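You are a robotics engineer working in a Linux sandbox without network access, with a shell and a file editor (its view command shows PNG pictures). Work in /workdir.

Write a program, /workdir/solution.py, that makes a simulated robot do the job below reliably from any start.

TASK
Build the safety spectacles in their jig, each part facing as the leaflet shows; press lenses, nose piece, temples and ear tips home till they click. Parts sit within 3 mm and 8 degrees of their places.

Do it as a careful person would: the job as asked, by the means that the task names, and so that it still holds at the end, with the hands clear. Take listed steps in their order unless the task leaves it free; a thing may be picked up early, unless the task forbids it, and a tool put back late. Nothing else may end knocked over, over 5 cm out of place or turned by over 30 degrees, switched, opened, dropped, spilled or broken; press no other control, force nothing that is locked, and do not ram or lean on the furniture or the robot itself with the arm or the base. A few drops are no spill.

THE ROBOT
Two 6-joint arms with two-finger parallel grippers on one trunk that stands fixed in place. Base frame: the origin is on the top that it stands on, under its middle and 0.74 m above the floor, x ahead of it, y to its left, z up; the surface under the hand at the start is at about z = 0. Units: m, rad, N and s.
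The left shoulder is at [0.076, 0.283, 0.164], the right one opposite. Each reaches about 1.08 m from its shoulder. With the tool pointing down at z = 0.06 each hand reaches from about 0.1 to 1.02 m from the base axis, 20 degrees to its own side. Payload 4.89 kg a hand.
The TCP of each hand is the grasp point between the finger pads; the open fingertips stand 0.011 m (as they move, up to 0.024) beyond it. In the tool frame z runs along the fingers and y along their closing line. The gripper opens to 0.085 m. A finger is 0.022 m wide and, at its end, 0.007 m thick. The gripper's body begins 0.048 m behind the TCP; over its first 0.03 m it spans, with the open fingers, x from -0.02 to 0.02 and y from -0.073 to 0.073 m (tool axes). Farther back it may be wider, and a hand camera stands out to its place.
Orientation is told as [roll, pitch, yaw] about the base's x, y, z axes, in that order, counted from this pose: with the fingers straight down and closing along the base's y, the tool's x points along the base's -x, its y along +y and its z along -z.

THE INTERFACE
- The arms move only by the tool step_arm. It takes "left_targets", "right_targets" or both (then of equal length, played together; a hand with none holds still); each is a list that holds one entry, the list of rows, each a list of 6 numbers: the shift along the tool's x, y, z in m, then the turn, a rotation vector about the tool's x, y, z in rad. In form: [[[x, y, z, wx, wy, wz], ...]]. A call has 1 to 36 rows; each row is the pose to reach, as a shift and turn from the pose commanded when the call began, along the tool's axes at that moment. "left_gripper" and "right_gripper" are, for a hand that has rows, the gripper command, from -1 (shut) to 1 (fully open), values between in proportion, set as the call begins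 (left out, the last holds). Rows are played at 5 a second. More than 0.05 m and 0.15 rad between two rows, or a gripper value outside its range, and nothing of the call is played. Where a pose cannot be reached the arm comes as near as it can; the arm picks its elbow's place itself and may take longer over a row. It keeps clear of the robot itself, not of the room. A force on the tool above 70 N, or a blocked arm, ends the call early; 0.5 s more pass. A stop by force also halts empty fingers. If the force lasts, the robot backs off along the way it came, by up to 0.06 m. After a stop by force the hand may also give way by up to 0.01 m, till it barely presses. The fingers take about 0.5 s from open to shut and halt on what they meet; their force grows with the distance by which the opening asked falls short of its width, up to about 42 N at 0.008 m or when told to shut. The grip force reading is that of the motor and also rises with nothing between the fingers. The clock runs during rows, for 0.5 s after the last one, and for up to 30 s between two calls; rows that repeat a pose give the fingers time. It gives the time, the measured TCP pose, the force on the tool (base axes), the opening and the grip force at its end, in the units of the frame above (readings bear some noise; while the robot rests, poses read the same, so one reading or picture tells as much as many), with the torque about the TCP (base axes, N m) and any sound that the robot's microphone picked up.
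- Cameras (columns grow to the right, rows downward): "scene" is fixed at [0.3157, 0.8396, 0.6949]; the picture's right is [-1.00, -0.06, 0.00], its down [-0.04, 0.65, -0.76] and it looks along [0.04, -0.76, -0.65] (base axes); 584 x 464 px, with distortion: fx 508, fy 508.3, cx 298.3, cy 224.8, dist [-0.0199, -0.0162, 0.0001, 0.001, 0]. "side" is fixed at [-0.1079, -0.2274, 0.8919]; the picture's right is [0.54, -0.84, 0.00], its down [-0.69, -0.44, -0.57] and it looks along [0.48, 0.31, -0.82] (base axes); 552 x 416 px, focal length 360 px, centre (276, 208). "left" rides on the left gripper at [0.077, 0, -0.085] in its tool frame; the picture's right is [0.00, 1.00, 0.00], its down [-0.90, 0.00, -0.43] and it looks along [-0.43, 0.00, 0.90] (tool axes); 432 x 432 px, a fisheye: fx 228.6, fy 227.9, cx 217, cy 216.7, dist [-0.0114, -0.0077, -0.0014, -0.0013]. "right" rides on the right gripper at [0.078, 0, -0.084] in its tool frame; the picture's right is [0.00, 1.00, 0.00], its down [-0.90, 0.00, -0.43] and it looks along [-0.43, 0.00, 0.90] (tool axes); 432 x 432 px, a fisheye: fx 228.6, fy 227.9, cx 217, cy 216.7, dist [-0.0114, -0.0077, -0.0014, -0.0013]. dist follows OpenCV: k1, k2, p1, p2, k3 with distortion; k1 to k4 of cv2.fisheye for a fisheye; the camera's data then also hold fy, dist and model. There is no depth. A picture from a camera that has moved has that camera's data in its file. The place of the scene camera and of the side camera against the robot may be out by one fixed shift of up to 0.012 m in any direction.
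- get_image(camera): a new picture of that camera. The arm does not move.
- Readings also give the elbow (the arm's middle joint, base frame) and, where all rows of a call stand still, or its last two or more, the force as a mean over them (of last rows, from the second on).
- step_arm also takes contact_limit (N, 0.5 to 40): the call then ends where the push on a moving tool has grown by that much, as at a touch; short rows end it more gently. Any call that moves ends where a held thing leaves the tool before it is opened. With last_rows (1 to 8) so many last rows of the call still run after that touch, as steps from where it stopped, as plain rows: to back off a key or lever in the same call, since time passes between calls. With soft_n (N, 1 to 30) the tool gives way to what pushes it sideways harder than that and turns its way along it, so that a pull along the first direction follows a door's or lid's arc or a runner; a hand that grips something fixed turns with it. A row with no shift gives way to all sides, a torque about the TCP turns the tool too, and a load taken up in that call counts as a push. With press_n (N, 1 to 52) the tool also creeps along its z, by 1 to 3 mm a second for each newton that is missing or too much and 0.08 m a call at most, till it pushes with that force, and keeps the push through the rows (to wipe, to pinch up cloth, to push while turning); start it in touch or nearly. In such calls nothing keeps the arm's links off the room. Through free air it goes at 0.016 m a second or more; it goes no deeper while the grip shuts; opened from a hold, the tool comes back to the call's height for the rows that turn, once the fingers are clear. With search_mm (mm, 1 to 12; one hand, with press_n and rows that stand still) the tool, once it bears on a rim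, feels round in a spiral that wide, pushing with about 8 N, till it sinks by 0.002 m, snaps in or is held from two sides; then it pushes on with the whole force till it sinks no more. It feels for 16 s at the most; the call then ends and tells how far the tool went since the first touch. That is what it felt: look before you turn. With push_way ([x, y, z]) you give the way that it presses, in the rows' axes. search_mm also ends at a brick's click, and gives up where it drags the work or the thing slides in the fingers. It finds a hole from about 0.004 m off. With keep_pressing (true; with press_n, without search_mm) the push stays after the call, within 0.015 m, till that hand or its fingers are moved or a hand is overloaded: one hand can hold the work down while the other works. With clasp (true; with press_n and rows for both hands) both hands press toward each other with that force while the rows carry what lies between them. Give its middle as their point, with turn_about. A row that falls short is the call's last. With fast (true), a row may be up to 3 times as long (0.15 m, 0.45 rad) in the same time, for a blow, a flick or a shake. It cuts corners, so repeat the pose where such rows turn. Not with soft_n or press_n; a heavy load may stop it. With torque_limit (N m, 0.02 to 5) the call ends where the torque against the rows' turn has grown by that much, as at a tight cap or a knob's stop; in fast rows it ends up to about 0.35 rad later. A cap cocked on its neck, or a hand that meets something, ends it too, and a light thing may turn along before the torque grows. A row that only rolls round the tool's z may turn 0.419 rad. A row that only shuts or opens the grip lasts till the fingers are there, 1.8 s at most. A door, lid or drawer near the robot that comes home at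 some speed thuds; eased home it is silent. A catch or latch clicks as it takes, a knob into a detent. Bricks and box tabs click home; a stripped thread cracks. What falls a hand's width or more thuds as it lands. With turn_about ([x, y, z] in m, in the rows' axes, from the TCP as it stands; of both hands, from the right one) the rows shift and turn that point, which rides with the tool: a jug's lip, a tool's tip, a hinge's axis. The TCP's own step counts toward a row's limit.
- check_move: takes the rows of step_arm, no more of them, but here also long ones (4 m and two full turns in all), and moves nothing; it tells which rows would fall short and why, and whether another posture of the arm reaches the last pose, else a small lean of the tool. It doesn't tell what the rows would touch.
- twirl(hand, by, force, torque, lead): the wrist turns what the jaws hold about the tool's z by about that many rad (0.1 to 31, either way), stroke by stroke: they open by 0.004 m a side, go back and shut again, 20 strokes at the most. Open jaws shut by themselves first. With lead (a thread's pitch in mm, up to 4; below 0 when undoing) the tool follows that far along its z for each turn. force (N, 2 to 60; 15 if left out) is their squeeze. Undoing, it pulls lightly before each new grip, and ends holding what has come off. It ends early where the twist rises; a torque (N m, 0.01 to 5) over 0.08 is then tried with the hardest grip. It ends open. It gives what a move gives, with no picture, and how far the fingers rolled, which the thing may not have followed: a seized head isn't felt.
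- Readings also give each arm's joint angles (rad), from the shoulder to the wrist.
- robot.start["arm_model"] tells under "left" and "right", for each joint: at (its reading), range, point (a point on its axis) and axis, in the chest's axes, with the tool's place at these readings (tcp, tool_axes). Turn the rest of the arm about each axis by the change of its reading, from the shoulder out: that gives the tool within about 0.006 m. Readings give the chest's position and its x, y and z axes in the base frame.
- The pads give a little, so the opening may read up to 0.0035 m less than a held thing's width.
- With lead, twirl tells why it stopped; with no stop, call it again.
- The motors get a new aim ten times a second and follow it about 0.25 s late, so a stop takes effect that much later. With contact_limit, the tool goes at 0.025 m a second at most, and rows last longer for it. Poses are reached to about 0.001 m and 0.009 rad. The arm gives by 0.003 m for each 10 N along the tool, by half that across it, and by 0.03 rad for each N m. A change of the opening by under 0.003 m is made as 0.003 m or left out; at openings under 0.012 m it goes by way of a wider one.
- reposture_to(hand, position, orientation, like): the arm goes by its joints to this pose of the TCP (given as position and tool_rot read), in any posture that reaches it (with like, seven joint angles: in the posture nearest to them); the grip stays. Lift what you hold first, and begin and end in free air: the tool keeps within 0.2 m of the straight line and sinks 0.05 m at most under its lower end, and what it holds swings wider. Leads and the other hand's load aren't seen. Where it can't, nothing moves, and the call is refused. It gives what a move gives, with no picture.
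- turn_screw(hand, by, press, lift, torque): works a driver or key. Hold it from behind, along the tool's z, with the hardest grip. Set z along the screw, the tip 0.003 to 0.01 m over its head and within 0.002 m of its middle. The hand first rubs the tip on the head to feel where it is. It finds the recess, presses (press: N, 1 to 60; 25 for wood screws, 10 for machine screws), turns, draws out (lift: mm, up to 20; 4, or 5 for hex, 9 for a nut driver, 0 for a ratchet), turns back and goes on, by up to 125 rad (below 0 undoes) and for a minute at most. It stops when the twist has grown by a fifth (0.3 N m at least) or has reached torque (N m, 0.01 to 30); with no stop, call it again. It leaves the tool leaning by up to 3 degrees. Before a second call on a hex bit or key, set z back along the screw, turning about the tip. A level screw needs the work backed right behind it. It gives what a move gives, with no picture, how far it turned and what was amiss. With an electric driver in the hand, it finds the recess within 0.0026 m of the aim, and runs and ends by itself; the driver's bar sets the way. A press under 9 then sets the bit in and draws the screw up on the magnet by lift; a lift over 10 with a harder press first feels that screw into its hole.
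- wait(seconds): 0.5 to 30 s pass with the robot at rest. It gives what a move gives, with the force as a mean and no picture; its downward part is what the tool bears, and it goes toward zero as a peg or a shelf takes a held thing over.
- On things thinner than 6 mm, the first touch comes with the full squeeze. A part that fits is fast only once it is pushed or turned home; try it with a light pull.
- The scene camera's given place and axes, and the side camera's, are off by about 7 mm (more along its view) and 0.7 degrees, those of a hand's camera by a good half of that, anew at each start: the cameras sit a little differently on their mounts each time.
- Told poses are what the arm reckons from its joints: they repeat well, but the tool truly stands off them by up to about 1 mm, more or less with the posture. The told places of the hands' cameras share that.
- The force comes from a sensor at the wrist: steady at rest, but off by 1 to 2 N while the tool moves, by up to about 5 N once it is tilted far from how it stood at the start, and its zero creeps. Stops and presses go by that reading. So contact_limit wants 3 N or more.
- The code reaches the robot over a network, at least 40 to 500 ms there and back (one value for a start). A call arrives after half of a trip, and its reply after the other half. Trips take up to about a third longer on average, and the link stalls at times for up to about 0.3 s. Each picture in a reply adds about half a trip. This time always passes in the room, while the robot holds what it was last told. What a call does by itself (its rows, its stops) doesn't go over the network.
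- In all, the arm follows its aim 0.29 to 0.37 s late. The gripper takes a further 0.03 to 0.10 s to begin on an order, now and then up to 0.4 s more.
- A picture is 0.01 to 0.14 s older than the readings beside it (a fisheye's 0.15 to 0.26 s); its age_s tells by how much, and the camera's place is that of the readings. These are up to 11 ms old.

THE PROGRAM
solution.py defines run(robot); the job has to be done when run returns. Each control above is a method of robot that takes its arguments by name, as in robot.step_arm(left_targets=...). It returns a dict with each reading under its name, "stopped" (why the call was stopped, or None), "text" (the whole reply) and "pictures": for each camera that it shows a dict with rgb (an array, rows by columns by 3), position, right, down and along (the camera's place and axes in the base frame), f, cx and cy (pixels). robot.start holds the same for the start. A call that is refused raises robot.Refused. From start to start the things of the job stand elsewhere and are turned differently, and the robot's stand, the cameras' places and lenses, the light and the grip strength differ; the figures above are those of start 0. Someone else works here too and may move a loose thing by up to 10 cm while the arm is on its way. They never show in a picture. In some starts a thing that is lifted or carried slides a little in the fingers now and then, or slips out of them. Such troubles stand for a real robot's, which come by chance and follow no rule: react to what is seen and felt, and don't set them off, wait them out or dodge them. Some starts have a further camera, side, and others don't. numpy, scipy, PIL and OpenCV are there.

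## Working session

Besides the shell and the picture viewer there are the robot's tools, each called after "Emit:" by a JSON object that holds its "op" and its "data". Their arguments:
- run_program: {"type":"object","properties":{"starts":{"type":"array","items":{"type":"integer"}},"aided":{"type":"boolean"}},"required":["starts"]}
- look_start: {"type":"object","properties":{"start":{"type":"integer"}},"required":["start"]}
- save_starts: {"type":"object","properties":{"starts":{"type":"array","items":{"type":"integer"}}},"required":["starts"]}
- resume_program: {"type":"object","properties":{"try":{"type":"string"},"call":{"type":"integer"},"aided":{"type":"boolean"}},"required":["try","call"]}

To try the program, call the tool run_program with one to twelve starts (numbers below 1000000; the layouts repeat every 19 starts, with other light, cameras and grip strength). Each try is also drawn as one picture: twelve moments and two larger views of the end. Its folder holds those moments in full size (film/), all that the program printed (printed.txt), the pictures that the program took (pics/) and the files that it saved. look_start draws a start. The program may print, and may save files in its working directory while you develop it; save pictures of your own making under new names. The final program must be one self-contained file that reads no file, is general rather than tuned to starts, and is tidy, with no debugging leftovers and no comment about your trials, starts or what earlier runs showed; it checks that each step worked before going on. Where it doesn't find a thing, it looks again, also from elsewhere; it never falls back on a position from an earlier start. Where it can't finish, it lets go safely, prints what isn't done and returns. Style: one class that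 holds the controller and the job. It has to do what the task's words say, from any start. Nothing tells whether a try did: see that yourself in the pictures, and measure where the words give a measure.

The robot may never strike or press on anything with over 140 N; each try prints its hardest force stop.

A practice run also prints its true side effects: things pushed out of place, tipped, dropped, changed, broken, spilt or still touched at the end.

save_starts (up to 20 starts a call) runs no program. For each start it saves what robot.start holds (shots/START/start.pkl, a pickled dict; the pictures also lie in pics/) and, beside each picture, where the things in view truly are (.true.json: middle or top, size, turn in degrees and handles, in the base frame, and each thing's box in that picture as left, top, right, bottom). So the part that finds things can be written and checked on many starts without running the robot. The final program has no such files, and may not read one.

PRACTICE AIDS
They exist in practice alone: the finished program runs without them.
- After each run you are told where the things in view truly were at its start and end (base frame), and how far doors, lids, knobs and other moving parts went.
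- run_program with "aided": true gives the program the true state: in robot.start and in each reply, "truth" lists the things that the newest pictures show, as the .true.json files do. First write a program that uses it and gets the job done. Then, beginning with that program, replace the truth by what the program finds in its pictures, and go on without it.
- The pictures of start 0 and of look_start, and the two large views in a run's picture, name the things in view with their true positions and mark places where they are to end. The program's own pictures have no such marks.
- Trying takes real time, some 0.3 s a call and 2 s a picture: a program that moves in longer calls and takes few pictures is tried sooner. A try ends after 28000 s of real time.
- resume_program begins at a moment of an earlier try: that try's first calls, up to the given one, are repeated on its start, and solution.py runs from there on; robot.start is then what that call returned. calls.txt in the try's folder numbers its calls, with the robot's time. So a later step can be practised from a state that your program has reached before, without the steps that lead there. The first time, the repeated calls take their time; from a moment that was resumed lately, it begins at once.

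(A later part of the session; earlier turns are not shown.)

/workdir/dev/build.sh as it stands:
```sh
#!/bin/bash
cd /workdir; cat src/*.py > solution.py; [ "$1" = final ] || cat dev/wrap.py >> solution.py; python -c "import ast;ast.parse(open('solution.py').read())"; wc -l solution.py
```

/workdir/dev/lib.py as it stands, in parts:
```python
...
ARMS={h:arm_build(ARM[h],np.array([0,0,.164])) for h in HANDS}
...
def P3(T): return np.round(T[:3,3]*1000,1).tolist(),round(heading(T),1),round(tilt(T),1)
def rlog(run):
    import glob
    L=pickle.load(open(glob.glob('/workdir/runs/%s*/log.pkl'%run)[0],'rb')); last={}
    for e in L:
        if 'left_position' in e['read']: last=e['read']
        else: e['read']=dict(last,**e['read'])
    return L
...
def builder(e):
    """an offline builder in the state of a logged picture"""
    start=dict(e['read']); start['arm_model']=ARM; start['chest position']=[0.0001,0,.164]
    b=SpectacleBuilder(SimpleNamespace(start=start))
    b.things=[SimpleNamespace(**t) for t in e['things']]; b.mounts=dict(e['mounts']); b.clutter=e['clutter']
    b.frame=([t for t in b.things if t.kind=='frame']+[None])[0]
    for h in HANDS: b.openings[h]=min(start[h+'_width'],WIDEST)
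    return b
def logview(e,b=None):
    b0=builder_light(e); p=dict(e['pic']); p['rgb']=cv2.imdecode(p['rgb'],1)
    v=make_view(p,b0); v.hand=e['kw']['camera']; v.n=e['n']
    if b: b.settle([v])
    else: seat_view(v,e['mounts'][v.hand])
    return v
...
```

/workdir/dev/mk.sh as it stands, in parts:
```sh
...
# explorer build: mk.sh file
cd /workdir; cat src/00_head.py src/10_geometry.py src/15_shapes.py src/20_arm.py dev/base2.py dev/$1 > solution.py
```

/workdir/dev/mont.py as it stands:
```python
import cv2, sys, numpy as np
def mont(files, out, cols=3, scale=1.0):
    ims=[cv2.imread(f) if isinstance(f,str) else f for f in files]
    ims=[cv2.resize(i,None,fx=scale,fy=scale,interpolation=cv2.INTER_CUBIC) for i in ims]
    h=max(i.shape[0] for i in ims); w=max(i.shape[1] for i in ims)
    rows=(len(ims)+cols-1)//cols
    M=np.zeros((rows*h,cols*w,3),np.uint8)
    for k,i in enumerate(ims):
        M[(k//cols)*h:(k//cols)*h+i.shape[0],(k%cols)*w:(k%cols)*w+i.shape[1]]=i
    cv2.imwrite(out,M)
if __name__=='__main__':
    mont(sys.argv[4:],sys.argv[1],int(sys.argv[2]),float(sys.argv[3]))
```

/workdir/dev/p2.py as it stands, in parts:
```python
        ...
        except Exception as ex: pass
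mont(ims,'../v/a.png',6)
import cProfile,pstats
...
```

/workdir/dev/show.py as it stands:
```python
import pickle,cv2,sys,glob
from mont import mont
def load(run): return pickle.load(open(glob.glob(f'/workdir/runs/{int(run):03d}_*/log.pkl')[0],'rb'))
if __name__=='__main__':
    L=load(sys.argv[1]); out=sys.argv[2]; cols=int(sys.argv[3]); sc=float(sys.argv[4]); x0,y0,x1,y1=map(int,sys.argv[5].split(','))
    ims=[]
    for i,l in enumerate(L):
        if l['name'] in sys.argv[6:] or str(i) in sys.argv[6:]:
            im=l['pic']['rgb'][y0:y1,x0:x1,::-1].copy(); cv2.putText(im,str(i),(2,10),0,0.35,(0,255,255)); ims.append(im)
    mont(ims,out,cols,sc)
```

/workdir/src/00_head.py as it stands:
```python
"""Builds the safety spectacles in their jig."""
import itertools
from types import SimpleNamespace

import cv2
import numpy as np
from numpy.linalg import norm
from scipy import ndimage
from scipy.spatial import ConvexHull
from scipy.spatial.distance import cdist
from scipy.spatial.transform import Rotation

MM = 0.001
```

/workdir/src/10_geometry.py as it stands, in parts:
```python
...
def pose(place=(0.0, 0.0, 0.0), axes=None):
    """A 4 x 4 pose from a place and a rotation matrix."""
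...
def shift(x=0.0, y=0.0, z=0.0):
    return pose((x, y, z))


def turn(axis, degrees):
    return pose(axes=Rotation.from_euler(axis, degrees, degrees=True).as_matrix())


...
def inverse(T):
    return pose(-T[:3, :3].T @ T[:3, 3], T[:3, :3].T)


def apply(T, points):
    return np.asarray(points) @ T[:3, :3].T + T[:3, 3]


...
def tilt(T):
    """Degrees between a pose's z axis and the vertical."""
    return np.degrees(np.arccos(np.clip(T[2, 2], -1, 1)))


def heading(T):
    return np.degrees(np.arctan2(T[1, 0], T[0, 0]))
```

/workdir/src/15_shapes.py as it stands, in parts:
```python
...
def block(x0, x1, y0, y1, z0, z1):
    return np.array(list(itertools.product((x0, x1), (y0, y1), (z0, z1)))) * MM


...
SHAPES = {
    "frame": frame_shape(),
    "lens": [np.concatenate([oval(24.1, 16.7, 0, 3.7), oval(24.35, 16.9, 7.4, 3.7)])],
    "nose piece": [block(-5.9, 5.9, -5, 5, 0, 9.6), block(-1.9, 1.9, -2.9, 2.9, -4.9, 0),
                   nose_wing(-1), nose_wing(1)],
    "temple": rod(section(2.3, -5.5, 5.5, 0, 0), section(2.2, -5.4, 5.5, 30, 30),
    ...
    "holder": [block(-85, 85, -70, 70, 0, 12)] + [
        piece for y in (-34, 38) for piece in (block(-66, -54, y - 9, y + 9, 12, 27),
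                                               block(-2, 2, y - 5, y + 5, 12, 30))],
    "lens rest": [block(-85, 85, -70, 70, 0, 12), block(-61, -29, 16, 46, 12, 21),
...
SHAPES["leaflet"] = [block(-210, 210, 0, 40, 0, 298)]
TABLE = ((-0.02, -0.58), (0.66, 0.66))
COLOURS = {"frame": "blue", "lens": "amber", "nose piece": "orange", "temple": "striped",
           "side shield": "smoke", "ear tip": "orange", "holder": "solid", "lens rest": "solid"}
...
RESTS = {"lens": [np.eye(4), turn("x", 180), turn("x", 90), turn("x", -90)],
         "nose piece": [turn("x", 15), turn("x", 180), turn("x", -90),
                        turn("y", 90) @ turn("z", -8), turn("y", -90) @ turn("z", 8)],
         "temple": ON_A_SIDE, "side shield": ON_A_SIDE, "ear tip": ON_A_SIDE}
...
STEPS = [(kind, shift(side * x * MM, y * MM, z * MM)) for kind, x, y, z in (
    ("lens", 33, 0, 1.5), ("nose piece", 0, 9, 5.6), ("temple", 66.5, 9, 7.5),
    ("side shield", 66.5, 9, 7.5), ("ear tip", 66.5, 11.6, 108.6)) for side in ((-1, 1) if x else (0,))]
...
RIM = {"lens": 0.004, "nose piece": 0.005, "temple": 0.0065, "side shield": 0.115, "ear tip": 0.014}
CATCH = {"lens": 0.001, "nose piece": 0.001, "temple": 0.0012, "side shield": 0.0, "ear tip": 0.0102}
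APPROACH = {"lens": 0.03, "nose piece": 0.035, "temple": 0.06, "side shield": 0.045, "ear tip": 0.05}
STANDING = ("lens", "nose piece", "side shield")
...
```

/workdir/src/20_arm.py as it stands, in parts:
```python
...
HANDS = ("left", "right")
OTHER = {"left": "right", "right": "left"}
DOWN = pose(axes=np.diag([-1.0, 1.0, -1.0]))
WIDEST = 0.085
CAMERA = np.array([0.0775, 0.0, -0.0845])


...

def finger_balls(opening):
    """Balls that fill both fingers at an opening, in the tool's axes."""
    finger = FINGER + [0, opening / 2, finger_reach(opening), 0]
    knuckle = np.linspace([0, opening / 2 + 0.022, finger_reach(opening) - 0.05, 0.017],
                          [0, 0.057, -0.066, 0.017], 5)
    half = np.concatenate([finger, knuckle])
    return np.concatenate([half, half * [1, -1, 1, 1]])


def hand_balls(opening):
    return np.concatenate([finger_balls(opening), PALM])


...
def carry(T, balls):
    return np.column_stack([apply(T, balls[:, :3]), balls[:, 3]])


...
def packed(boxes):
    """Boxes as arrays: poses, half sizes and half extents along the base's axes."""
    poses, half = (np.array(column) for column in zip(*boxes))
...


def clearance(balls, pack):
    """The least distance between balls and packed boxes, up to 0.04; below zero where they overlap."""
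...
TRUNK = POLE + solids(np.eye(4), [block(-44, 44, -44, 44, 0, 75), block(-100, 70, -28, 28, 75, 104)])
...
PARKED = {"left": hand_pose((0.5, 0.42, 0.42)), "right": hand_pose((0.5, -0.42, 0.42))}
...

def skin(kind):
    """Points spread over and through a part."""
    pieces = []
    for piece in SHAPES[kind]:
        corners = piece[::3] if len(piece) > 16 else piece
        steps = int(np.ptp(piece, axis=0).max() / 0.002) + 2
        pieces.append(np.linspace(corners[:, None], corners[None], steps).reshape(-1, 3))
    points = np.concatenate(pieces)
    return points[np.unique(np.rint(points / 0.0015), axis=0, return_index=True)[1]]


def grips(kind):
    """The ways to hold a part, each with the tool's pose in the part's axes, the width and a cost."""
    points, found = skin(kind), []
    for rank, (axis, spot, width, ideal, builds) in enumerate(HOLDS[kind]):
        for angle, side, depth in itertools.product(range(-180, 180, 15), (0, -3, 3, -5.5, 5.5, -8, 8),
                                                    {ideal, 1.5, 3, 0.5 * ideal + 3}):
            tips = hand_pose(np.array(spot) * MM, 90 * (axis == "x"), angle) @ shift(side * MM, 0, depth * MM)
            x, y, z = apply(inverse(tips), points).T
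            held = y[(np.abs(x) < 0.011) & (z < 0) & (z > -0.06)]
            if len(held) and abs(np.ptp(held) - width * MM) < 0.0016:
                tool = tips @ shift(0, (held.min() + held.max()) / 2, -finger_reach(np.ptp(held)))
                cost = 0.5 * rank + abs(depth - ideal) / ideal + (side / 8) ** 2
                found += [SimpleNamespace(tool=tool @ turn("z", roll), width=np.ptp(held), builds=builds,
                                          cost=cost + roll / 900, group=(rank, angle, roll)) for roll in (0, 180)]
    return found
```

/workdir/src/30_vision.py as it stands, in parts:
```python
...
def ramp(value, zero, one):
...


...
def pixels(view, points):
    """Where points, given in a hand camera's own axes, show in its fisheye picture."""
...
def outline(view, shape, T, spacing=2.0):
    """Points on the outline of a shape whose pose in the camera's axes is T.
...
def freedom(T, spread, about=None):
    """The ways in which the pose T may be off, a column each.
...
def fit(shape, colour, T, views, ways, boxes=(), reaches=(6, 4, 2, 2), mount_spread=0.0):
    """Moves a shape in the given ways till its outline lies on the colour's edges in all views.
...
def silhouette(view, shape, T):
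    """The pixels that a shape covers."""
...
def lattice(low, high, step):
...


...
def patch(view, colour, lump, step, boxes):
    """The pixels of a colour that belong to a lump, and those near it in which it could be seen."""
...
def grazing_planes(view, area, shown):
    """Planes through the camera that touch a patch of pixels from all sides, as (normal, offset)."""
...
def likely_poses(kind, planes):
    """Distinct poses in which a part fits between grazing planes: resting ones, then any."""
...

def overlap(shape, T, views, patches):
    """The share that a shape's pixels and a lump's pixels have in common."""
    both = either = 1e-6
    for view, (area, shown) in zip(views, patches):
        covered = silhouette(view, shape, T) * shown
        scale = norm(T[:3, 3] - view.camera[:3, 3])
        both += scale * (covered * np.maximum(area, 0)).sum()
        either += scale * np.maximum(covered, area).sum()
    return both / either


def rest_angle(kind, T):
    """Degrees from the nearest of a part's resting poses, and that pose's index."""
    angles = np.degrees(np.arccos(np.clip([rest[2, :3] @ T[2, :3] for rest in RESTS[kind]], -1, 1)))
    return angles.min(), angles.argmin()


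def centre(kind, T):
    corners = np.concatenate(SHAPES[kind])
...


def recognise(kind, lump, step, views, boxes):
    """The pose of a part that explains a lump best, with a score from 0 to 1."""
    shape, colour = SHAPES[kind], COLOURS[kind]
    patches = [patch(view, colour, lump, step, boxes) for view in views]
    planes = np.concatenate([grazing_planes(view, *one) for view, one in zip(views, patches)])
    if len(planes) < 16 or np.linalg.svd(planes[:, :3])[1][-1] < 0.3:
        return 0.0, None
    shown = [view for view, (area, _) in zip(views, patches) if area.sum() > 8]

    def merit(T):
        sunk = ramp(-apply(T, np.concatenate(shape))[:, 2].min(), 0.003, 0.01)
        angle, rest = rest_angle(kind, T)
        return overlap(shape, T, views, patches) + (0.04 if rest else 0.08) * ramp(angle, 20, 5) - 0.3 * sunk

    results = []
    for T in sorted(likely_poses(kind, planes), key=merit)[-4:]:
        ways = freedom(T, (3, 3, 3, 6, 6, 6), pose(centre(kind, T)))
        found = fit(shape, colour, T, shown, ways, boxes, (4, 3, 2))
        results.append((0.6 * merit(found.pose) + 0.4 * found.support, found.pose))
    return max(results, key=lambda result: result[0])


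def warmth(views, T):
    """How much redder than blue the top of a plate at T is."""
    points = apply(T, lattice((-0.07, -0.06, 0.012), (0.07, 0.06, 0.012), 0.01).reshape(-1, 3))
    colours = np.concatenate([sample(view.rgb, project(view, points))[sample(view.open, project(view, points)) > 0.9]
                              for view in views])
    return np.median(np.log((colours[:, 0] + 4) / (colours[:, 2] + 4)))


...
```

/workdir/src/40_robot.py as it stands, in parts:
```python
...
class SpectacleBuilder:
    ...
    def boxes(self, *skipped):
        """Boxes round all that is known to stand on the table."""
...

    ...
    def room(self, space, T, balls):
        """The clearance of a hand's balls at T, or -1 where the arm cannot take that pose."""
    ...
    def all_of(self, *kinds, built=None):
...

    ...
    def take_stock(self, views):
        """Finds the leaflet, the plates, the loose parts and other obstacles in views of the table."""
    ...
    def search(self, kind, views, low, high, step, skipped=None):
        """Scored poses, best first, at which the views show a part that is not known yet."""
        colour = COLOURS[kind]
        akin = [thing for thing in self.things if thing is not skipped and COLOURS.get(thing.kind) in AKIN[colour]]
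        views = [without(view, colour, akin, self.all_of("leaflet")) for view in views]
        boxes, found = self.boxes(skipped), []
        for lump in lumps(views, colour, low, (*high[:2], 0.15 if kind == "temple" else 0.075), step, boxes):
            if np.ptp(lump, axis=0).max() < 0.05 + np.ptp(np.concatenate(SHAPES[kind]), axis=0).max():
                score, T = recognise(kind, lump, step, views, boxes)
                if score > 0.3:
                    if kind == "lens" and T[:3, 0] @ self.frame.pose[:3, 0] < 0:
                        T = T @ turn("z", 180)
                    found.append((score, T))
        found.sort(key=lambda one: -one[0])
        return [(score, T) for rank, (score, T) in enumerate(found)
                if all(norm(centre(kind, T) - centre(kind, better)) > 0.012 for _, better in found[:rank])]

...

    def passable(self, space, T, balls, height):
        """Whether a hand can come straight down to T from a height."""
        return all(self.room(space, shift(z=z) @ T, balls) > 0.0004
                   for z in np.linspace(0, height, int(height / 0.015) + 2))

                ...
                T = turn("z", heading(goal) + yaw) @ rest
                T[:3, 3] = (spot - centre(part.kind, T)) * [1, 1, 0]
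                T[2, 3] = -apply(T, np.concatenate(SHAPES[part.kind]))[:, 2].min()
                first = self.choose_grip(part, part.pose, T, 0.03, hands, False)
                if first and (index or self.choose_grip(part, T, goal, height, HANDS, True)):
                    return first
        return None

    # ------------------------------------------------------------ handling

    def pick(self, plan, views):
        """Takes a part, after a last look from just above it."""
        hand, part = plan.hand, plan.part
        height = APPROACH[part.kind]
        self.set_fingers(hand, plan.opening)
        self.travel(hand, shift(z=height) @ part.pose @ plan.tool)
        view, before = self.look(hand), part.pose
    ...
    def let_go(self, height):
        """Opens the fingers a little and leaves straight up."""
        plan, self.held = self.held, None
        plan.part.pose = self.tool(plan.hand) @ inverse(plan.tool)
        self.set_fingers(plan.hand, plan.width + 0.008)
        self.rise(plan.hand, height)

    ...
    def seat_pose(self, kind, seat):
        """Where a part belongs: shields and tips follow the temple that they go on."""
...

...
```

View /workdir/v/a.png

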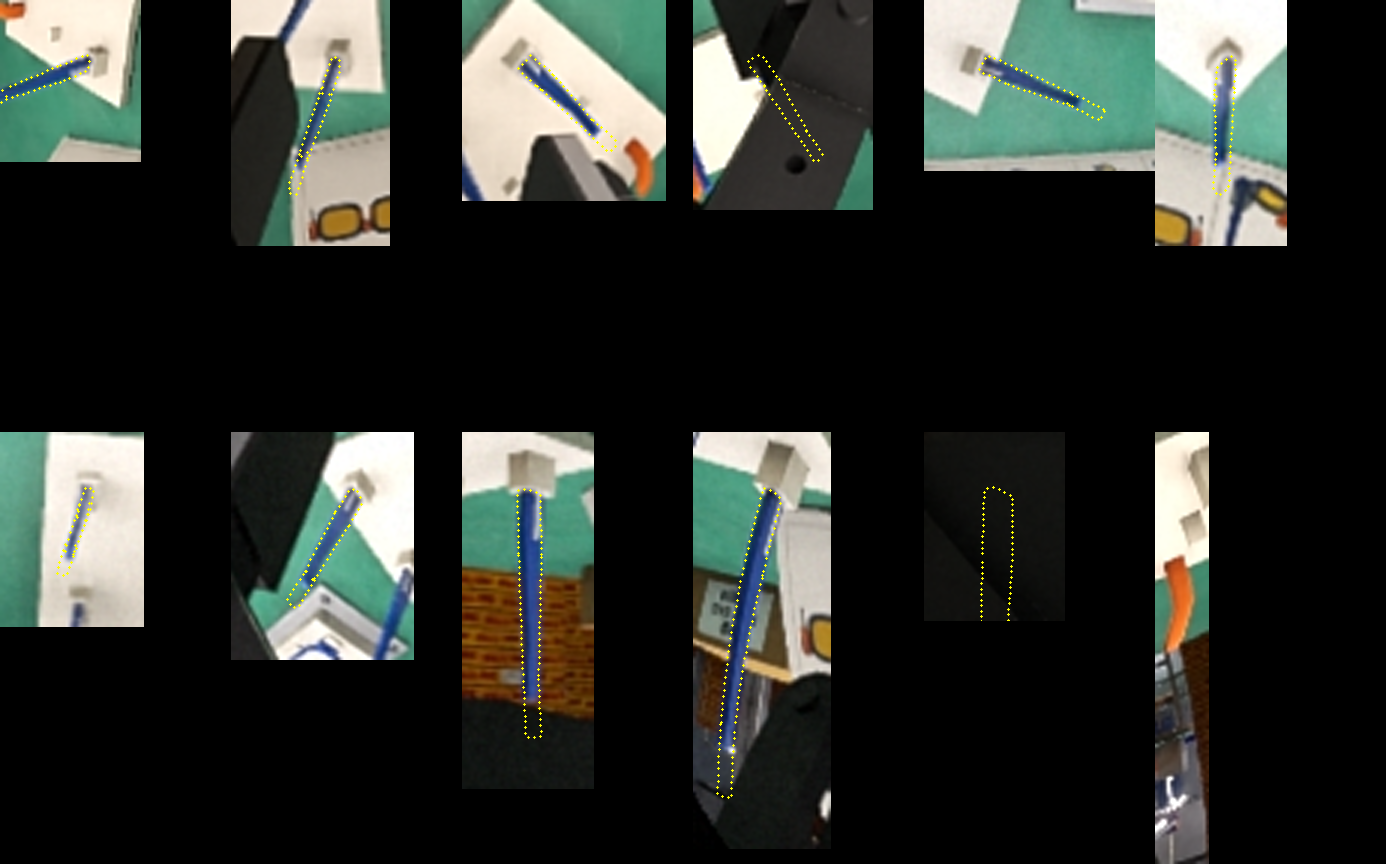

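```bash
cd /workdir && python - <<'E'
p='src/00_head.py'; s=open(p).read()
s=s.replace("import itertools\n","import functools\nimport itertools\n"); open(p,'w').write(s)

p='src/15_shapes.py'; s=open(p).read()
s=s.replace('''        piece for y in (-34, 38) for piece in (block(-66, -54, y - 9, y + 9, 12, 27),
                                               block(-2, 2, y - 5, y + 5, 12, 30))],''','''        piece for y in (-34, 38) for piece in (block(-66, -54, y - 9, y + 9, 12, 30),
                                               block(-2, 2, y - 5, y + 5, 12, 30))],''')
s=s.replace('''TABLE = (''','''SOCKETS = [shift(-0.06, y, 0.012) for y in (-0.034, 0.038)]
TABLE = (''')
open(p,'w').write(s)

p='src/20_arm.py'; s=open(p).read()
s=s.replace('''def finger_balls(opening):''','''@functools.lru_cache(maxsize=500)
def finger_balls(opening):''')
s=s.replace('''def skin(kind):''','''@functools.cache
def skin(kind):''')
old=s[s.index('                found += [SimpleNamespace(tool=tool @ turn'):]
s=s.replace(old,'''                found.append(SimpleNamespace(tool=tool, width=round(np.ptp(held), 4), builds=builds, cost=cost,
                                             group=(rank, angle)))
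    return found
''')
open(p,'w').write(s)

p='src/30_vision.py'; s=open(p).read()
old=s[s.index('def recognise('):s.index('def warmth(')]
new='''def recognise(kind, lump, step, views, boxes, stands):
    """The pose of a part that explains a lump best, with a score from 0 to 1.

    Stands are poses in which a fixture could be holding it.
    """
    shape, colour = SHAPES[kind], COLOURS[kind]
    patches = [patch(view, colour, lump, step, boxes) for view in views]
    planes = np.concatenate([grazing_planes(view, *one) for view, one in zip(views, patches)])
    if len(planes) < 16 or np.linalg.svd(planes[:, :3])[1][-1] < 0.3:
        return 0.0, None
    shown = [index for index, (area, _) in enumerate(patches) if area.sum() > 8]
    shown = sorted(shown, key=lambda index: -patches[index][0].sum())[:8]
    views, patches = [views[index] for index in shown], [patches[index] for index in shown]

    def merit(T):
        sunk = ramp(-apply(T, np.concatenate(shape))[:, 2].min(), 0.003, 0.01)
        angle, rest = rest_angle(kind, T)
        return overlap(shape, T, views, patches) + (0.04 if rest else 0.08) * ramp(angle, 20, 5) - 0.3 * sunk

    guesses = [(T, (2, 2, 0.5, 0.5, 0.5, 1), 0.08) for T in stands if norm(centre(kind, T) - lump.mean(0)) < 0.03]
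    guesses += [(T, (3, 3, 3, 6, 6, 6), 0.0) for T in sorted(likely_poses(kind, planes), key=merit)[-4:]]
    results = []
    for T, spread, bonus in guesses:
        found = fit(shape, colour, T, views, freedom(T, spread, pose(centre(kind, T))), boxes, (4, 3, 2))
        results.append((0.6 * merit(found.pose) + 0.4 * found.support + bonus, found.pose))
    return max(results, key=lambda result: result[0])


'''
s=s.replace(old,new)
old=s[s.index('def overlap('):s.index('def rest_angle(')]
new='''def overlap(shape, T, views, patches):
    """The share that a shape's pixels and a lump's pixels have in common."""
    both = either = 1e-6
    for view, (area, shown) in zip(views, patches):
        covered = area[(silhouette(view, shape, T) > 0) & shown]
        scale = norm(T[:3, 3] - view.camera[:3, 3])
        both += scale * covered.sum()
        either += scale * (len(covered) + area.sum() - covered.sum())
    return both / either


'''
s=s.replace(old,new)
open(p,'w').write(s)

p='src/40_robot.py'; s=open(p).read()
s=s.replace('''        boxes, found = self.boxes(skipped), []
''','''        boxes, found = self.boxes(skipped), []
        stands = [holder.pose @ socket @ turn("z", yaw) for holder in self.all_of("holder") for socket in SOCKETS
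                  for yaw in (0, 180) if kind == "temple"]
''')
s=s.replace("recognise(kind, lump, step, views, boxes)","recognise(kind, lump, step, views, boxes, stands)")
old=s[s.index('    def passable('):s.index('    # ------------------------------------------------------------ handling')]
new='''    def passable(self, space, T, opening, height):
        """Whether a hand can come straight down to T from a height."""
        balls = hand_balls(opening)
        return all(self.room(space, shift(z=z) @ T, balls) > 0.0004
                   for z in np.linspace(0, height, int(height / 0.02) + 2))

    def choose_grip(self, part, start, end, height, spaces, options):
        """The best hand and grip of the options to take a part from start and lower it from a height to end."""
        def cost(option):
            grip, roll, spare = option
            return (grip.cost + roll / 900 - 100 * spare
                    + sum(((180 - tilt(T @ grip.tool)) / 40) ** 2 for T in (start, end)))

        refused = {}
        for grip, roll, spare in sorted(itertools.product(options, (0, 180), (2 * SPARE, SPARE)), key=cost):
            tool = grip.tool @ turn("z", roll)
            for space in spaces:
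                key = space.hand, grip.group, roll, spare
                if refused.get(key, 0) < 3:
                    if (self.passable(space, start @ tool, grip.width + spare, APPROACH[part.kind])
                            and self.passable(space, end @ tool, grip.width + SPARE, height)):
                        return SimpleNamespace(hand=space.hand, tool=tool, width=grip.width, part=part, end=end,
                                               opening=grip.width + spare, cost=cost((grip, roll, spare)),
                                               building=True)
                    refused[key] = refused.get(key, 0) + 1
        return None

    def plan(self, part, goal, hands):
        """A grip that takes a part to its goal or, failing that, to a better place to take it from."""
        kind, height = part.kind, RIM[part.kind] + 0.03
        spaces = {hand: self.space(hand, part, other_at=PARKED[OTHER[hand]]) for hand in HANDS}
        own, pack = [spaces[hand] for hand in hands], spaces["left"].pack
        goal = shift(z=CATCH[kind] * (kind == "lens")) @ goal
        builders = roomy(kind, goal, [grip for grip in self.grips[kind] if grip.builds], pack)
        direct = self.choose_grip(part, part.pose, goal, height, own, roomy(kind, part.pose, builders, pack))
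        if direct or kind not in STANDING:
            return direct
        takers = roomy(kind, part.pose, self.grips[kind], pack)
        around = packed(TRUNK + self.clutter + self.boxes(part))
        spots = [spot for spot in lattice((0.18, -0.3, 0.045), (0.46, 0.3, 0.045), 0.04).reshape(-1, 3)
                 if clearance(np.array([[*spot, 0.035]]), around) > 0.025]
        spots.sort(key=lambda spot: norm(2 * spot - goal[:3, 3] - part.pose[:3, 3]))
        for index, rest in enumerate(RESTS[kind]):
            if index and (rest[2, :3] @ part.pose[2, :3] > 0.5 or rest[2, 2] < -0.5):
                continue
            for spot, yaw in itertools.product(spots[:12:3], (0, 45, -45, 90, -90, 135, -135, 180)):
                T = turn("z", heading(goal) + yaw) @ rest
                T[:3, 3] = (spot - centre(kind, T)) * [1, 1, 0]
                T[2, 3] = -apply(T, np.concatenate(SHAPES[kind]))[:, 2].min()
                options = roomy(kind, T, takers, pack)
                if not options:
                    break
                first = self.choose_grip(part, part.pose, T, 0.03, own, options)
                if first and (index or self.choose_grip(part, T, goal, height, spaces.values(),
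                                                        roomy(kind, T, builders, pack))):
                    first.building = False
                    return first
        return None

'''
s=s.replace(old,new)
s=s.replace("plan.width + 0.008)","plan.width + SPARE)")
open(p,'w').write(s)

p='src/20_arm.py'; s=open(p).read()
s=s.replace("WIDEST = 0.085\n","WIDEST = 0.085\nSPARE = 0.007\n")
s+='''

def roomy(kind, T, options, pack):
    """Those of the grips whose fingers have room round a part at T, shut and a little open."""
    steepest = 65 if kind in STANDING else 95
    return [grip for grip in options if 180 - tilt(T @ grip.tool) < steepest and all(
        clearance(carry(T @ grip.tool, finger_balls(grip.width + spare)), pack) > 0.0006 for spare in (0, SPARE))]
'''
open(p,'w').write(s)
E
cd dev; cat > p1.py <<'E'
from lib import *
L=rlog('017'); e=[x for x in L if x['n']==50][0]; b=builder(e)
views=[logview(x,b) for x in L if 'pic' in x and x['n']<48]
t0=time.time(); b.take_stock(views); print('stock',time.time()-t0)
for t in b.things: print(t.kind,P3(t.pose),round(t.score,2))
for kind,seat in STEPS:
    part=b.all_of(kind,built=False)[0]; goal=b.seat_pose(kind,seat); t0=time.time()
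    p=b.plan(part,goal,HANDS)
    print(kind,len(b.grips[kind]),p and (p.hand,p.building,round(180-tilt(part.pose@p.tool)),round(180-tilt(p.end@p.tool)),p.width,round(p.opening,4),round(p.cost,2),np.round(p.tool[:3,3]*1000,1)),round(time.time()-t0,1))
    part.pose=goal; part.nominal=seat; part.seat=seat
E
python p1.py
```

```text
stock 15.330065965652466
frame ([299.8, 149.1, 26.0], np.float64(-89.9), np.float64(0.0)) 1.0
jig ([299.8, 149.1, 0.0], np.float64(-89.9), np.float64(0.0)) 1.0
leaflet ([460.0, 71.0, 0.0], np.float64(-91.0), np.float64(27.0)) 1.0
lens rest ([305.2, 367.8, -0.1], np.float64(-108.7), np.float64(0.1)) 1.0
holder ([325.2, -105.4, 0.4], np.float64(-110.7), np.float64(0.4)) 1.0
lens ([319.5, 316.1, 20.8], np.float64(-106.0), np.float64(0.3)) 0.78
lens ([348.0, 401.4, 20.4], np.float64(-107.2), np.float64(3.9)) 0.77
ear tip ([272.7, -148.2, 12.0], np.float64(-111.9), np.float64(1.3)) 0.84
ear tip ([340.5, -173.2, 12.4], np.float64(-116.4), np.float64(2.5)) 0.79
nose piece ([213.8, 94.8, 6.1], np.float64(90.6), np.float64(16.1)) 0.93
temple ([382.6, -61.3, 12.7], np.float64(-110.4), np.float64(0.3)) 0.75
temple ([315.7, -36.1, 12.9], np.float64(-110.7), np.float64(0.2)) 0.64
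side shield ([190.9, 35.0, -0.5], np.float64(-114.0), np.float64(4.9)) 0.82
side shield ([2.9, -333.9, 17.7], np.float64(179.6), np.float64(2.3)) 0.8
lens 1008 ('left', True, 0, 0, np.float64(0.0337), np.float64(0.0477), np.float64(-0.9), array([ 0. ,  0.1, 27.2])) 0.2
lens 1008 ('left', True, 4, 0, np.float64(0.0337), np.float64(0.0477), np.float64(-0.89), array([ 0. ,  0.1, 27.2])) 0.2
nose piece 858 ('left', True, 16, 0, np.float64(0.0124), np.float64(0.0264), np.float64(-1.24), array([ 0. ,  2.5, 28.8])) 0.1
temple 1107 ('left', True, 0, 0, np.float64(0.0039), np.float64(0.0179), np.float64(-1.4), array([ 0. ,  2.5, 94.3])) 0.4
temple 1107 ('left', True, 0, 0, np.float64(0.0039), np.float64(0.0179), np.float64(-1.4), array([ 0. ,  2.5, 94.3])) 0.3
side shield 1476 ('left', True, 16, 15, np.float64(0.0023), np.float64(0.0163), np.float64(-0.61), array([ -0. , -25. ,  31.5])) 1.5
side shield 1476 ('right', True, 31, 30, np.float64(0.0023), np.float64(0.0163), np.float64(0.42), array([ -0. , -32.2,  28.1])) 0.8
ear tip 1009 ('left', True, 1, 0, np.float64(0.009), np.float64(0.023), np.float64(-1.4), array([ 0. ,  0. , 31.3])) 0.4
ear tip 1009 ('left', True, 2, 0, np.float64(0.009), np.float64(0.023), np.float64(-1.4), array([ 0. ,  0. , 31.3])) 0.5
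```

```bash
cd /workdir && python - <<'E'
p='src/30_vision.py'; s=open(p).read()
s=s.replace('''    shown = [index for index, (area, _) in enumerate(patches) if area.sum() > 8]
    shown = sorted(shown, key=lambda index: -patches[index][0].sum())[:8]
    views, patches = [views[index] for index in shown], [patches[index] for index in shown]
''','''    areas = np.array([area.sum() for area, _ in patches])
    best = [views[index] for index in np.argsort(-areas)[:8] if areas[index] > 8]
''')
s=s.replace("found = fit(shape, colour, T, views, freedom(T, spread, pose(centre(kind, T))), boxes, (4, 3, 2))","found = fit(shape, colour, T, best, freedom(T, spread, pose(centre(kind, T))), boxes, (4, 3, 2))")
open(p,'w').write(s)
p='src/40_robot.py'; s=open(p).read()
s=s.replace('''        boxes, found = self.boxes(skipped), []
''','''        boxes, found = self.boxes(skipped) + TRUNK, []
''')
s=s.replace('''            if np.ptp(lump, axis=0).max() < 0.05 + np.ptp(np.concatenate(SHAPES[kind]), axis=0).max():
''','''            if (np.ptp(lump, axis=0).max() < 0.05 + np.ptp(np.concatenate(SHAPES[kind]), axis=0).max()
                    and all(norm((lump.mean(0) - arm.base)[:2]) > 0.1 for arm in self.arms.values())):
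''')
open(p,'w').write(s)
E
cd dev; python p1.py | head -16; python -c "
from lib import *
print(ARMS['left'].base)"; cd ..; dev/build.sh
```

```text
stock 15.887644052505493
frame ([299.8, 149.1, 26.0], np.float64(-89.9), np.float64(0.0)) 1.0
jig ([299.8, 149.1, 0.0], np.float64(-89.9), np.float64(0.0)) 1.0
leaflet ([460.0, 71.0, 0.0], np.float64(-91.0), np.float64(27.0)) 1.0
lens rest ([305.2, 367.8, -0.1], np.float64(-108.7), np.float64(0.1)) 1.0
holder ([325.2, -105.4, 0.4], np.float64(-110.7), np.float64(0.4)) 1.0
lens ([319.5, 316.1, 20.8], np.float64(-106.0), np.float64(0.3)) 0.78
lens ([348.0, 401.4, 20.4], np.float64(-107.2), np.float64(3.9)) 0.75
ear tip ([272.7, -148.2, 12.0], np.float64(-111.9), np.float64(1.3)) 0.84
ear tip ([340.5, -173.2, 12.4], np.float64(-116.4), np.float64(2.5)) 0.78
nose piece ([213.8, 94.8, 6.1], np.float64(90.6), np.float64(16.1)) 0.88
temple ([382.6, -61.3, 12.7], np.float64(-110.4), np.float64(0.3)) 0.74
temple ([315.7, -36.1, 12.9], np.float64(-110.7), np.float64(0.2)) 0.62
side shield ([191.0, 35.1, -0.5], np.float64(-113.6), np.float64(4.5)) 0.79
side shield ([173.2, -107.4, -0.5], np.float64(92.2), np.float64(3.7)) 0.78
lens 1008 ('left', True, 0, 0, np.float64(0.0337), np.float64(0.0477), np.float64(-0.9), array([ 0. ,  0.1, 27.2])) 0.2
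[0.06  0.42  0.164]
1503 solution.py
```

Emit:
{"op": "run_program", "data": {"starts": [0], "aided": true}}

```text
start 0: the program ran to its end; ended at 608 s after 257 calls; force stops 0; side effects: wj shield0 is still touched; picture: runs/018_start0/film.png
truly, at the start (base frame, m): side shield middle [0.184, -0.105, 0.017], turned 89.0 degrees; side shield middle [0.18, 0.041, 0.017], turned -112.0 degrees; nose piece middle [0.222, 0.096, 0.006], turned 90.0 degrees; safety lens middle [0.348, 0.402, 0.025], turned -109.0 degrees; safety frame temple middle [0.315, -0.035, 0.066], turned -111.0 degrees; ear tip middle [0.267, -0.145, 0.034], turned -111.0 degrees; safety lens middle [0.319, 0.317, 0.025], turned -109.0 degrees; safety frame temple middle [0.383, -0.061, 0.066], turned -111.0 degrees; ear tip middle [0.335, -0.171, 0.034], turned -111.0 degrees; leaflet middle [0.555, 0.065, 0.133], turned -92.0 degrees; sealed screw box middle [0.67, 0.674, 0.105], turned -86.0 degrees; temple holder middle [0.325, -0.103, 0.015], turned -111.0 degrees; sealed poly bag box middle [0.68, -0.37, 0.035], turned -93.0 degrees
truly, at the end (base frame, m): side shield middle [0.297, 0.083, 0.194], turned -90.0 degrees; side shield middle [0.298, 0.216, 0.051], turned -90.0 degrees; nose piece middle [0.301, 0.15, 0.035], turned -91.0 degrees; safety lens middle [0.3, 0.117, 0.031], turned -90.0 degrees; safety frame temple middle [0.309, 0.083, 0.088], turned -90.0 degrees; ear tip middle [0.267, -0.146, 0.034], turned -111.0 degrees; safety lens middle [0.3, 0.183, 0.031], turned -90.0 degrees; safety frame temple middle [0.31, 0.216, 0.088], turned -90.0 degrees; ear tip middle [0.334, -0.171, 0.034], turned -111.0 degrees; safety frame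 front middle [0.3, 0.15, 0.03], turned -90.0 degrees; temple holder middle [0.325, -0.103, 0.015], turned -111.0 degrees; leaflet middle [0.555, 0.065, 0.133], turned -92.0 degrees; lens rest middle [0.305, 0.369, 0.011], turned -109.0 degrees; sealed screw box middle [0.67, 0.674, 0.105], turned -86.0 degrees
5 | ear  0.85 [-0.1, -1.7, -0.9] y-6 t3 | ear  0.83 [-0.7, -1.2, -0.9] y-5 t2 | nose 0.60 [0.5, 0.5, 2.6] y72 t77 | temp 0.70 [-0.7, -0.6, 3.6] y0 t0 | temp 0.68 [-0.4, -1.1, 3.6] y0 t0 | side 0.72 [-0.4, -1.4, -1.2] y0 t2 | side 0.64 [-1.1, -1.4, -1.3] y2 t1 clutter 24
47 stock lens 0.78 [0.5, -0.8, -0.1] y3 t0 | lens 0.76 [-0.2, -0.3, -1.1] y1 t5 | ear  0.83 [0.3, -1.4, 0.2] y2 t2 | ear  0.79 [-0.2, -0.6, 0.6] y-5 t2 | nose 0.88 [0.5, -1.1, 0.6] y1 t1 | temp 0.75 [0.0, -0.3, 4.3] y1 t0 | temp 0.62 [0.9, -1.2, 4.4] y0 t0 | side 0.79 [1.0, -0.4, 0.1] y-2 t4 | side 0.77 [0.9, -0.8, 0.2] y2 t4 clutter 21
 56 plan lens left lean 0/0 w 33.7 open 48 cost -0.9 score 0.98  err [0.4, -0.9, 0.1] y0 t0 
  67 held sup 0.62 n 74 moved [-0.2, -0.3, -0.1, 2.4, 0.2, -0.3] err [0.3, -1.5, 0.4] y0 t-1 
  70 touch height 0.9 
  78 press push 31.5 sunk -1.4 snap
 88 plan lens left lean 0/0 w 33.7 open 48 cost -0.9 score 0.99  err [0.1, -0.8, 0.1] y0 t0 
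  100 held sup 0.58 n 73 moved [-0.3, -0.1, -0.2, 2.5, 0.3, -0.2] err [-0.5, -1.7, -0.1] y0 t0 
  103 touch height 2.4 
  110 press push 22.7 sunk -1.4 snap
 120 plan nose piece left lean 14/0 w 12.4 open 26 cost -1.3 score 0.96  err [0.3, -1.1, 0.6] y0 t0 
  133 held sup 0.90 n 75 moved [-0.4, -1.0, -0.1, -1.1, 0.4, 1.8] err [0.6, -0.4, 0.1] y0 t-2 
  136 touch height 2.1 
  139 press push 25.7 sunk -2.7 snap
 150 plan temple left lean 0/0 w 3.9 open 18 cost -1.4 score 0.85  err [-0.3, -0.6, 3.3] y2 t0 
  161 held sup 0.89 n 59 moved [0.1, -1.1, 0.0, -1.3, -0.5, 1.0] err [-0.5, -1.0, 2.1] y0 t0 
  164 touch height 0.7 
  165 press push 14.1 sunk -1.0 snap
  174 temple sup 0.80 n 262 moved [-0.0, -0.0, -0.0, -3.9, -1.4, 0.9] err [-0.2, -1.1, 3.4] y0 t0 
 183 plan temple left lean 0/0 w 3.9 open 18 cost -1.4 score 0.85  err [0.0, -0.4, 3.5] y0 t0 
  194 held sup 0.93 n 60 moved [0.1, -0.6, 0.0, -0.4, -0.3, 0.8] err [0.2, -0.8, 3.0] y0 t0 
  197 touch height 0.8 
  198 press push 13.0 sunk -1.0 snap
  207 temple sup 0.80 n 261 moved [-0.0, -0.1, -0.4, -1.3, -2.3, 0.2] err [-0.5, -0.9, 3.0] y0 t0 
 216 plan side shield left lean 16/14 w 2.3 open 16 cost -0.6 score 0.77  err [0.4, -0.8, 0.3] y0 t1 
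  227 held sup 0.39 n 9 moved [0.1, -0.4, 0.0, -0.4, -0.1, 0.4] err [-0.4, -0.5, -0.5] y0 t-1 
  230 touch height 102.5 
  232 slid height 38.4 
 244 plan side shield right lean 15/15 w 2.3 open 16 cost -0.6 score 0.80  err [1.1, -1.5, 0.4] y0 t1 
side shield: the frame is not where it was
END built 6 calls 257 sim 607 real 680 cpu 58
```

```bash
cd /workdir/dev && cat > sv.py <<'E'
"""sv.py RUN n1 n2 ... : logged pictures with the believed things drawn on"""
from lib import *
L=rlog(sys.argv[1]); ims=[]; sc=float(__import__('os').environ.get('SC',1.5))
for n in map(int,sys.argv[2:]):
    e=[x for x in L if 'pic' in x and x['n']<=n][-1]; v=logview(e)
    im=cv2.resize(np.clip(v.rgb[:,:,::-1],0,255).astype(np.uint8),None,fx=sc,fy=sc,interpolation=cv2.INTER_CUBIC)
    if not __import__('os').environ.get('RAW'):
      for c in cv2.findContours(v.open.astype(np.uint8),cv2.RETR_LIST,cv2.CHAIN_APPROX_NONE)[0]: cv2.polylines(im,[(c*sc).astype(int)],True,(200,0,200),1)
      for t in e['things']:
        if t['kind'] in('leaflet','jig'): continue
        T=inverse(v.camera)@t['pose']
        if T[2,3]<0.03: continue
        try: i,j,s,_=outline(v,SHAPES[t['kind']],T,3)
        except Exception: continue
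        C=np.concatenate(SHAPES[t['kind']])
        for p in pixels(v,apply(T,C[i]+s*(C[j]-C[i]))): cv2.circle(im,tuple(np.rint((p+.5)*sc-.5).astype(int)),0,(0,255,255),-1)
    cv2.putText(im,'%d %s %s'%(e['n'],v.hand,e['where'][-2]),(5,18),0,.55,(255,255,255),1); ims.append(im)
mont(ims,'../v/a.png',min(len(ims),3 if sc<1.3 else 2))
E
python sv.py 018 227 257 161 67
```

```text
(no output)
```

View /workdir/v/a.png

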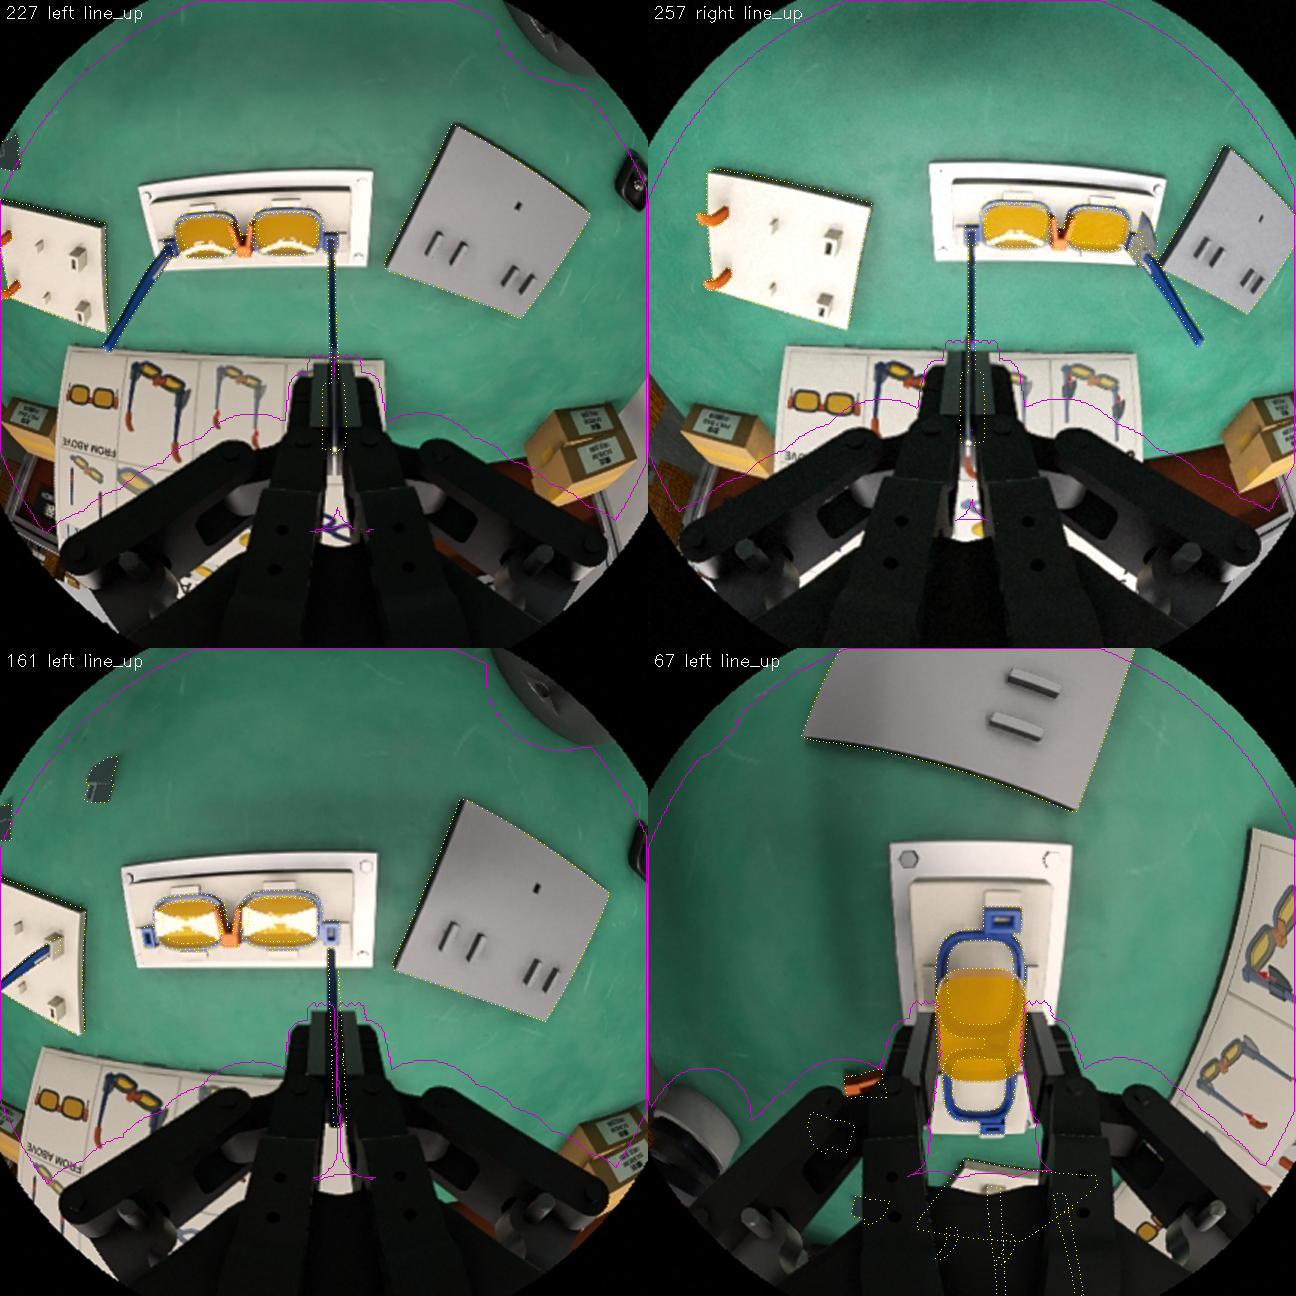

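```bash
cd /workdir/dev && cat > sc.py <<'E'
"""sc.py RUN a b [name]: calls a..b"""
from lib import *
L=rlog(sys.argv[1])
for e in L[int(sys.argv[2])-1:int(sys.argv[3])]:
    r=e['read']; kw=e['kw']
    if 'pic' in e: print(e['n'],'pic',kw['camera'],e['where'][-3:]); continue
    h='left' if 'left_targets' in kw else 'right'; rows=kw.get(h+'_targets',[[]])[0]
    tr=[(np.round(np.array(t['centre'])*1000).astype(int).tolist(),t['yaw'],t['tilt']) for t in r.get('truth') or [] if len(sys.argv)>4 and sys.argv[4] in t['name']]
    print(e['n'],'%.0fs'%r['time'],h[0],len(rows),{k:v for k,v in kw.items() if k in('contact_limit','press_n','soft_n')} or '',np.round(np.array(r[h+'_position'])*1000,1).tolist(),'F',r[h+'_contact_force'],'w %.1f'%(r[h+'_width']*1000),(r['stopped'] or '')[:40],'SNAP' if 'snap' in r['text'] else '',tr or '')
E
python sc.py 018 217 236 shield; python sc.py 018 250 257 shield; grep -c . ../runs/018_start0/printed.txt; grep '!' ../runs/018_start0/printed.txt | head
```

```text
217 504s l 3  [169.4, 41.0, 72.4] F [0.5, 0.3, 0.6] w 16.3   [([184, -105, 17], 89.0, 0), ([180, 41, 17], -112.0, 0)]
218 509s l 20  [168.0, 43.8, 166.3] F [0.3, 1.9, -0.8] w 16.3   [([184, -105, 17], 89.0, 0), ([180, 41, 17], -112.0, 0)]
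219 512s l 12  [167.4, 45.8, 76.5] F [0.5, 1.3, -1.7] w 16.3   [([184, -105, 17], 89.0, 0), ([180, 41, 17], -112.0, 0)]
220 pic left ['do_step', 'pick', 'look']
221 514s l 2  [167.7, 45.3, 71.2] F [0.9, 1.3, -0.2] w 16.3   [([184, -105, 17], 89.0, 0), ([180, 41, 17], -112.0, 0)]
222 517s l 11 {'contact_limit': 4} [168.0, 45.1, 33.2] F [-0.4, 1.7, -1.1] w 16.3   [([184, -105, 17], 89.0, 0), ([180, 41, 17], -112.0, 0)]
223 519s l 4 {'contact_limit': 4} [168.1, 45.1, 31.6] F [0.0, 1.0, -0.8] w 16.3   [([184, -105, 17], 89.0, 0), ([180, 41, 17], -112.0, 0)]
224 520s l 3  [168.1, 45.0, 31.6] F [-0.4, 1.4, -1.1] w 2.4   [([184, -105, 17], 89.0, 0), ([181, 40, 18], -112.0, 0)]
225 523s l 8  [167.9, 45.6, 66.3] F [0.3, 1.2, -1.5] w 2.4   [([184, -105, 17], 89.0, 0), ([181, 40, 52], -112.0, 0)]
226 526s l 13  [284.6, 214.9, 209.1] F [0.7, 1.3, -0.8] w 2.4   [([184, -105, 17], 89.0, 0), ([298, 215, 195], -90.0, 1)]
227 pic left ['enter', 'line_up', 'look']
228 528s l 3  [287.4, 215.4, 195.4] F [1.2, 2.3, -1.3] w 2.4   [([184, -105, 17], 89.0, 0), ([301, 215, 181], -90.0, 1)]
229 530s l 4 {'contact_limit': 4} [287.4, 215.4, 185.2] F [0.1, 1.2, -0.4] w 2.4   [([184, -105, 17], 89.0, 0), ([301, 215, 171], -90.0, 1)]
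230 535s l 18 {'contact_limit': 4} [287.5, 215.4, 168.5] F [0.3, 1.8, -1.0] w 2.4   [([184, -105, 17], 89.0, 0), ([301, 215, 154], -90.0, 1)]
231 537s l 9 {'contact_limit': 4} [284.7, 215.5, 140.8] F [0.4, 1.6, -1.0] w 2.4   [([184, -105, 17], 89.0, 0), ([299, 215, 127], -90.0, 1)]
232 540s l 15 {'contact_limit': 4} [285.0, 215.9, 104.4] F [0.3, 2.6, -0.8] w 2.4 stopped in row 10 (left hand): the force  [([184, -105, 17], 89.0, 0), ([299, 216, 90], -90.0, 1)]
233 541s l 3  [285.2, 215.8, 104.4] F [0.4, 2.1, -0.8] w 9.9   [([184, -105, 17], 89.0, 0), ([298, 216, 51], -90.0, 0)]
234 545s l 14  [285.9, 214.7, 224.2] F [0.5, 0.4, -0.8] w 9.9   [([184, -105, 17], 89.0, 0), ([298, 216, 51], -90.0, 0)]
235 552s l 16  [501.5, 419.5, 418.8] F [0.3, 0.9, -1.5] w 9.9   [([184, -105, 17], 89.0, 0), ([298, 216, 51], -90.0, 0)]
236 553s r 3  [500.3, -420.1, 420.1] F [-0.5, 1.1, -1.0] w 85.1   [([184, -105, 17], 89.0, 0), ([298, 216, 51], -90.0, 0)]
250 590s r 1  [198.0, -106.4, 71.5] F [0.2, -0.5, 0.0] w 16.8   [([184, -105, 17], 89.0, 0), ([298, 216, 51], -90.0, 0)]
251 593s r 11 {'contact_limit': 4} [198.3, -106.8, 33.4] F [0.8, 1.0, -0.6] w 16.8   [([184, -105, 17], 89.0, 0), ([298, 216, 51], -90.0, 0)]
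252 595s r 4 {'contact_limit': 4} [198.4, -106.9, 31.7] F [0.3, 0.8, -0.3] w 16.8   [([184, -105, 17], 89.0, 0), ([298, 216, 51], -90.0, 0)]
253 596s r 3  [198.4, -106.9, 31.7] F [0.2, 0.8, -0.4] w 2.4   [([185, -107, 18], 89.0, 1), ([298, 216, 51], -90.0, 0)]
254 599s r 8  [198.0, -106.9, 66.1] F [0.5, 1.2, -1.5] w 2.4   [([184, -107, 52], 89.0, 1), ([298, 216, 51], -90.0, 0)]
255 604s r 20  [249.6, 6.3, 208.0] F [-0.3, 0.1, -0.5] w 2.4   [([253, 16, 191], -15.0, 14), ([298, 216, 51], -90.0, 0)]
256 608s r 13  [283.9, 82.8, 207.6] F [-0.8, 0.0, -0.5] w 2.4   [([297, 83, 193], -90.0, 1), ([298, 216, 51], -90.0, 0)]
257 pic right ['enter', 'line_up', 'look']
31
```

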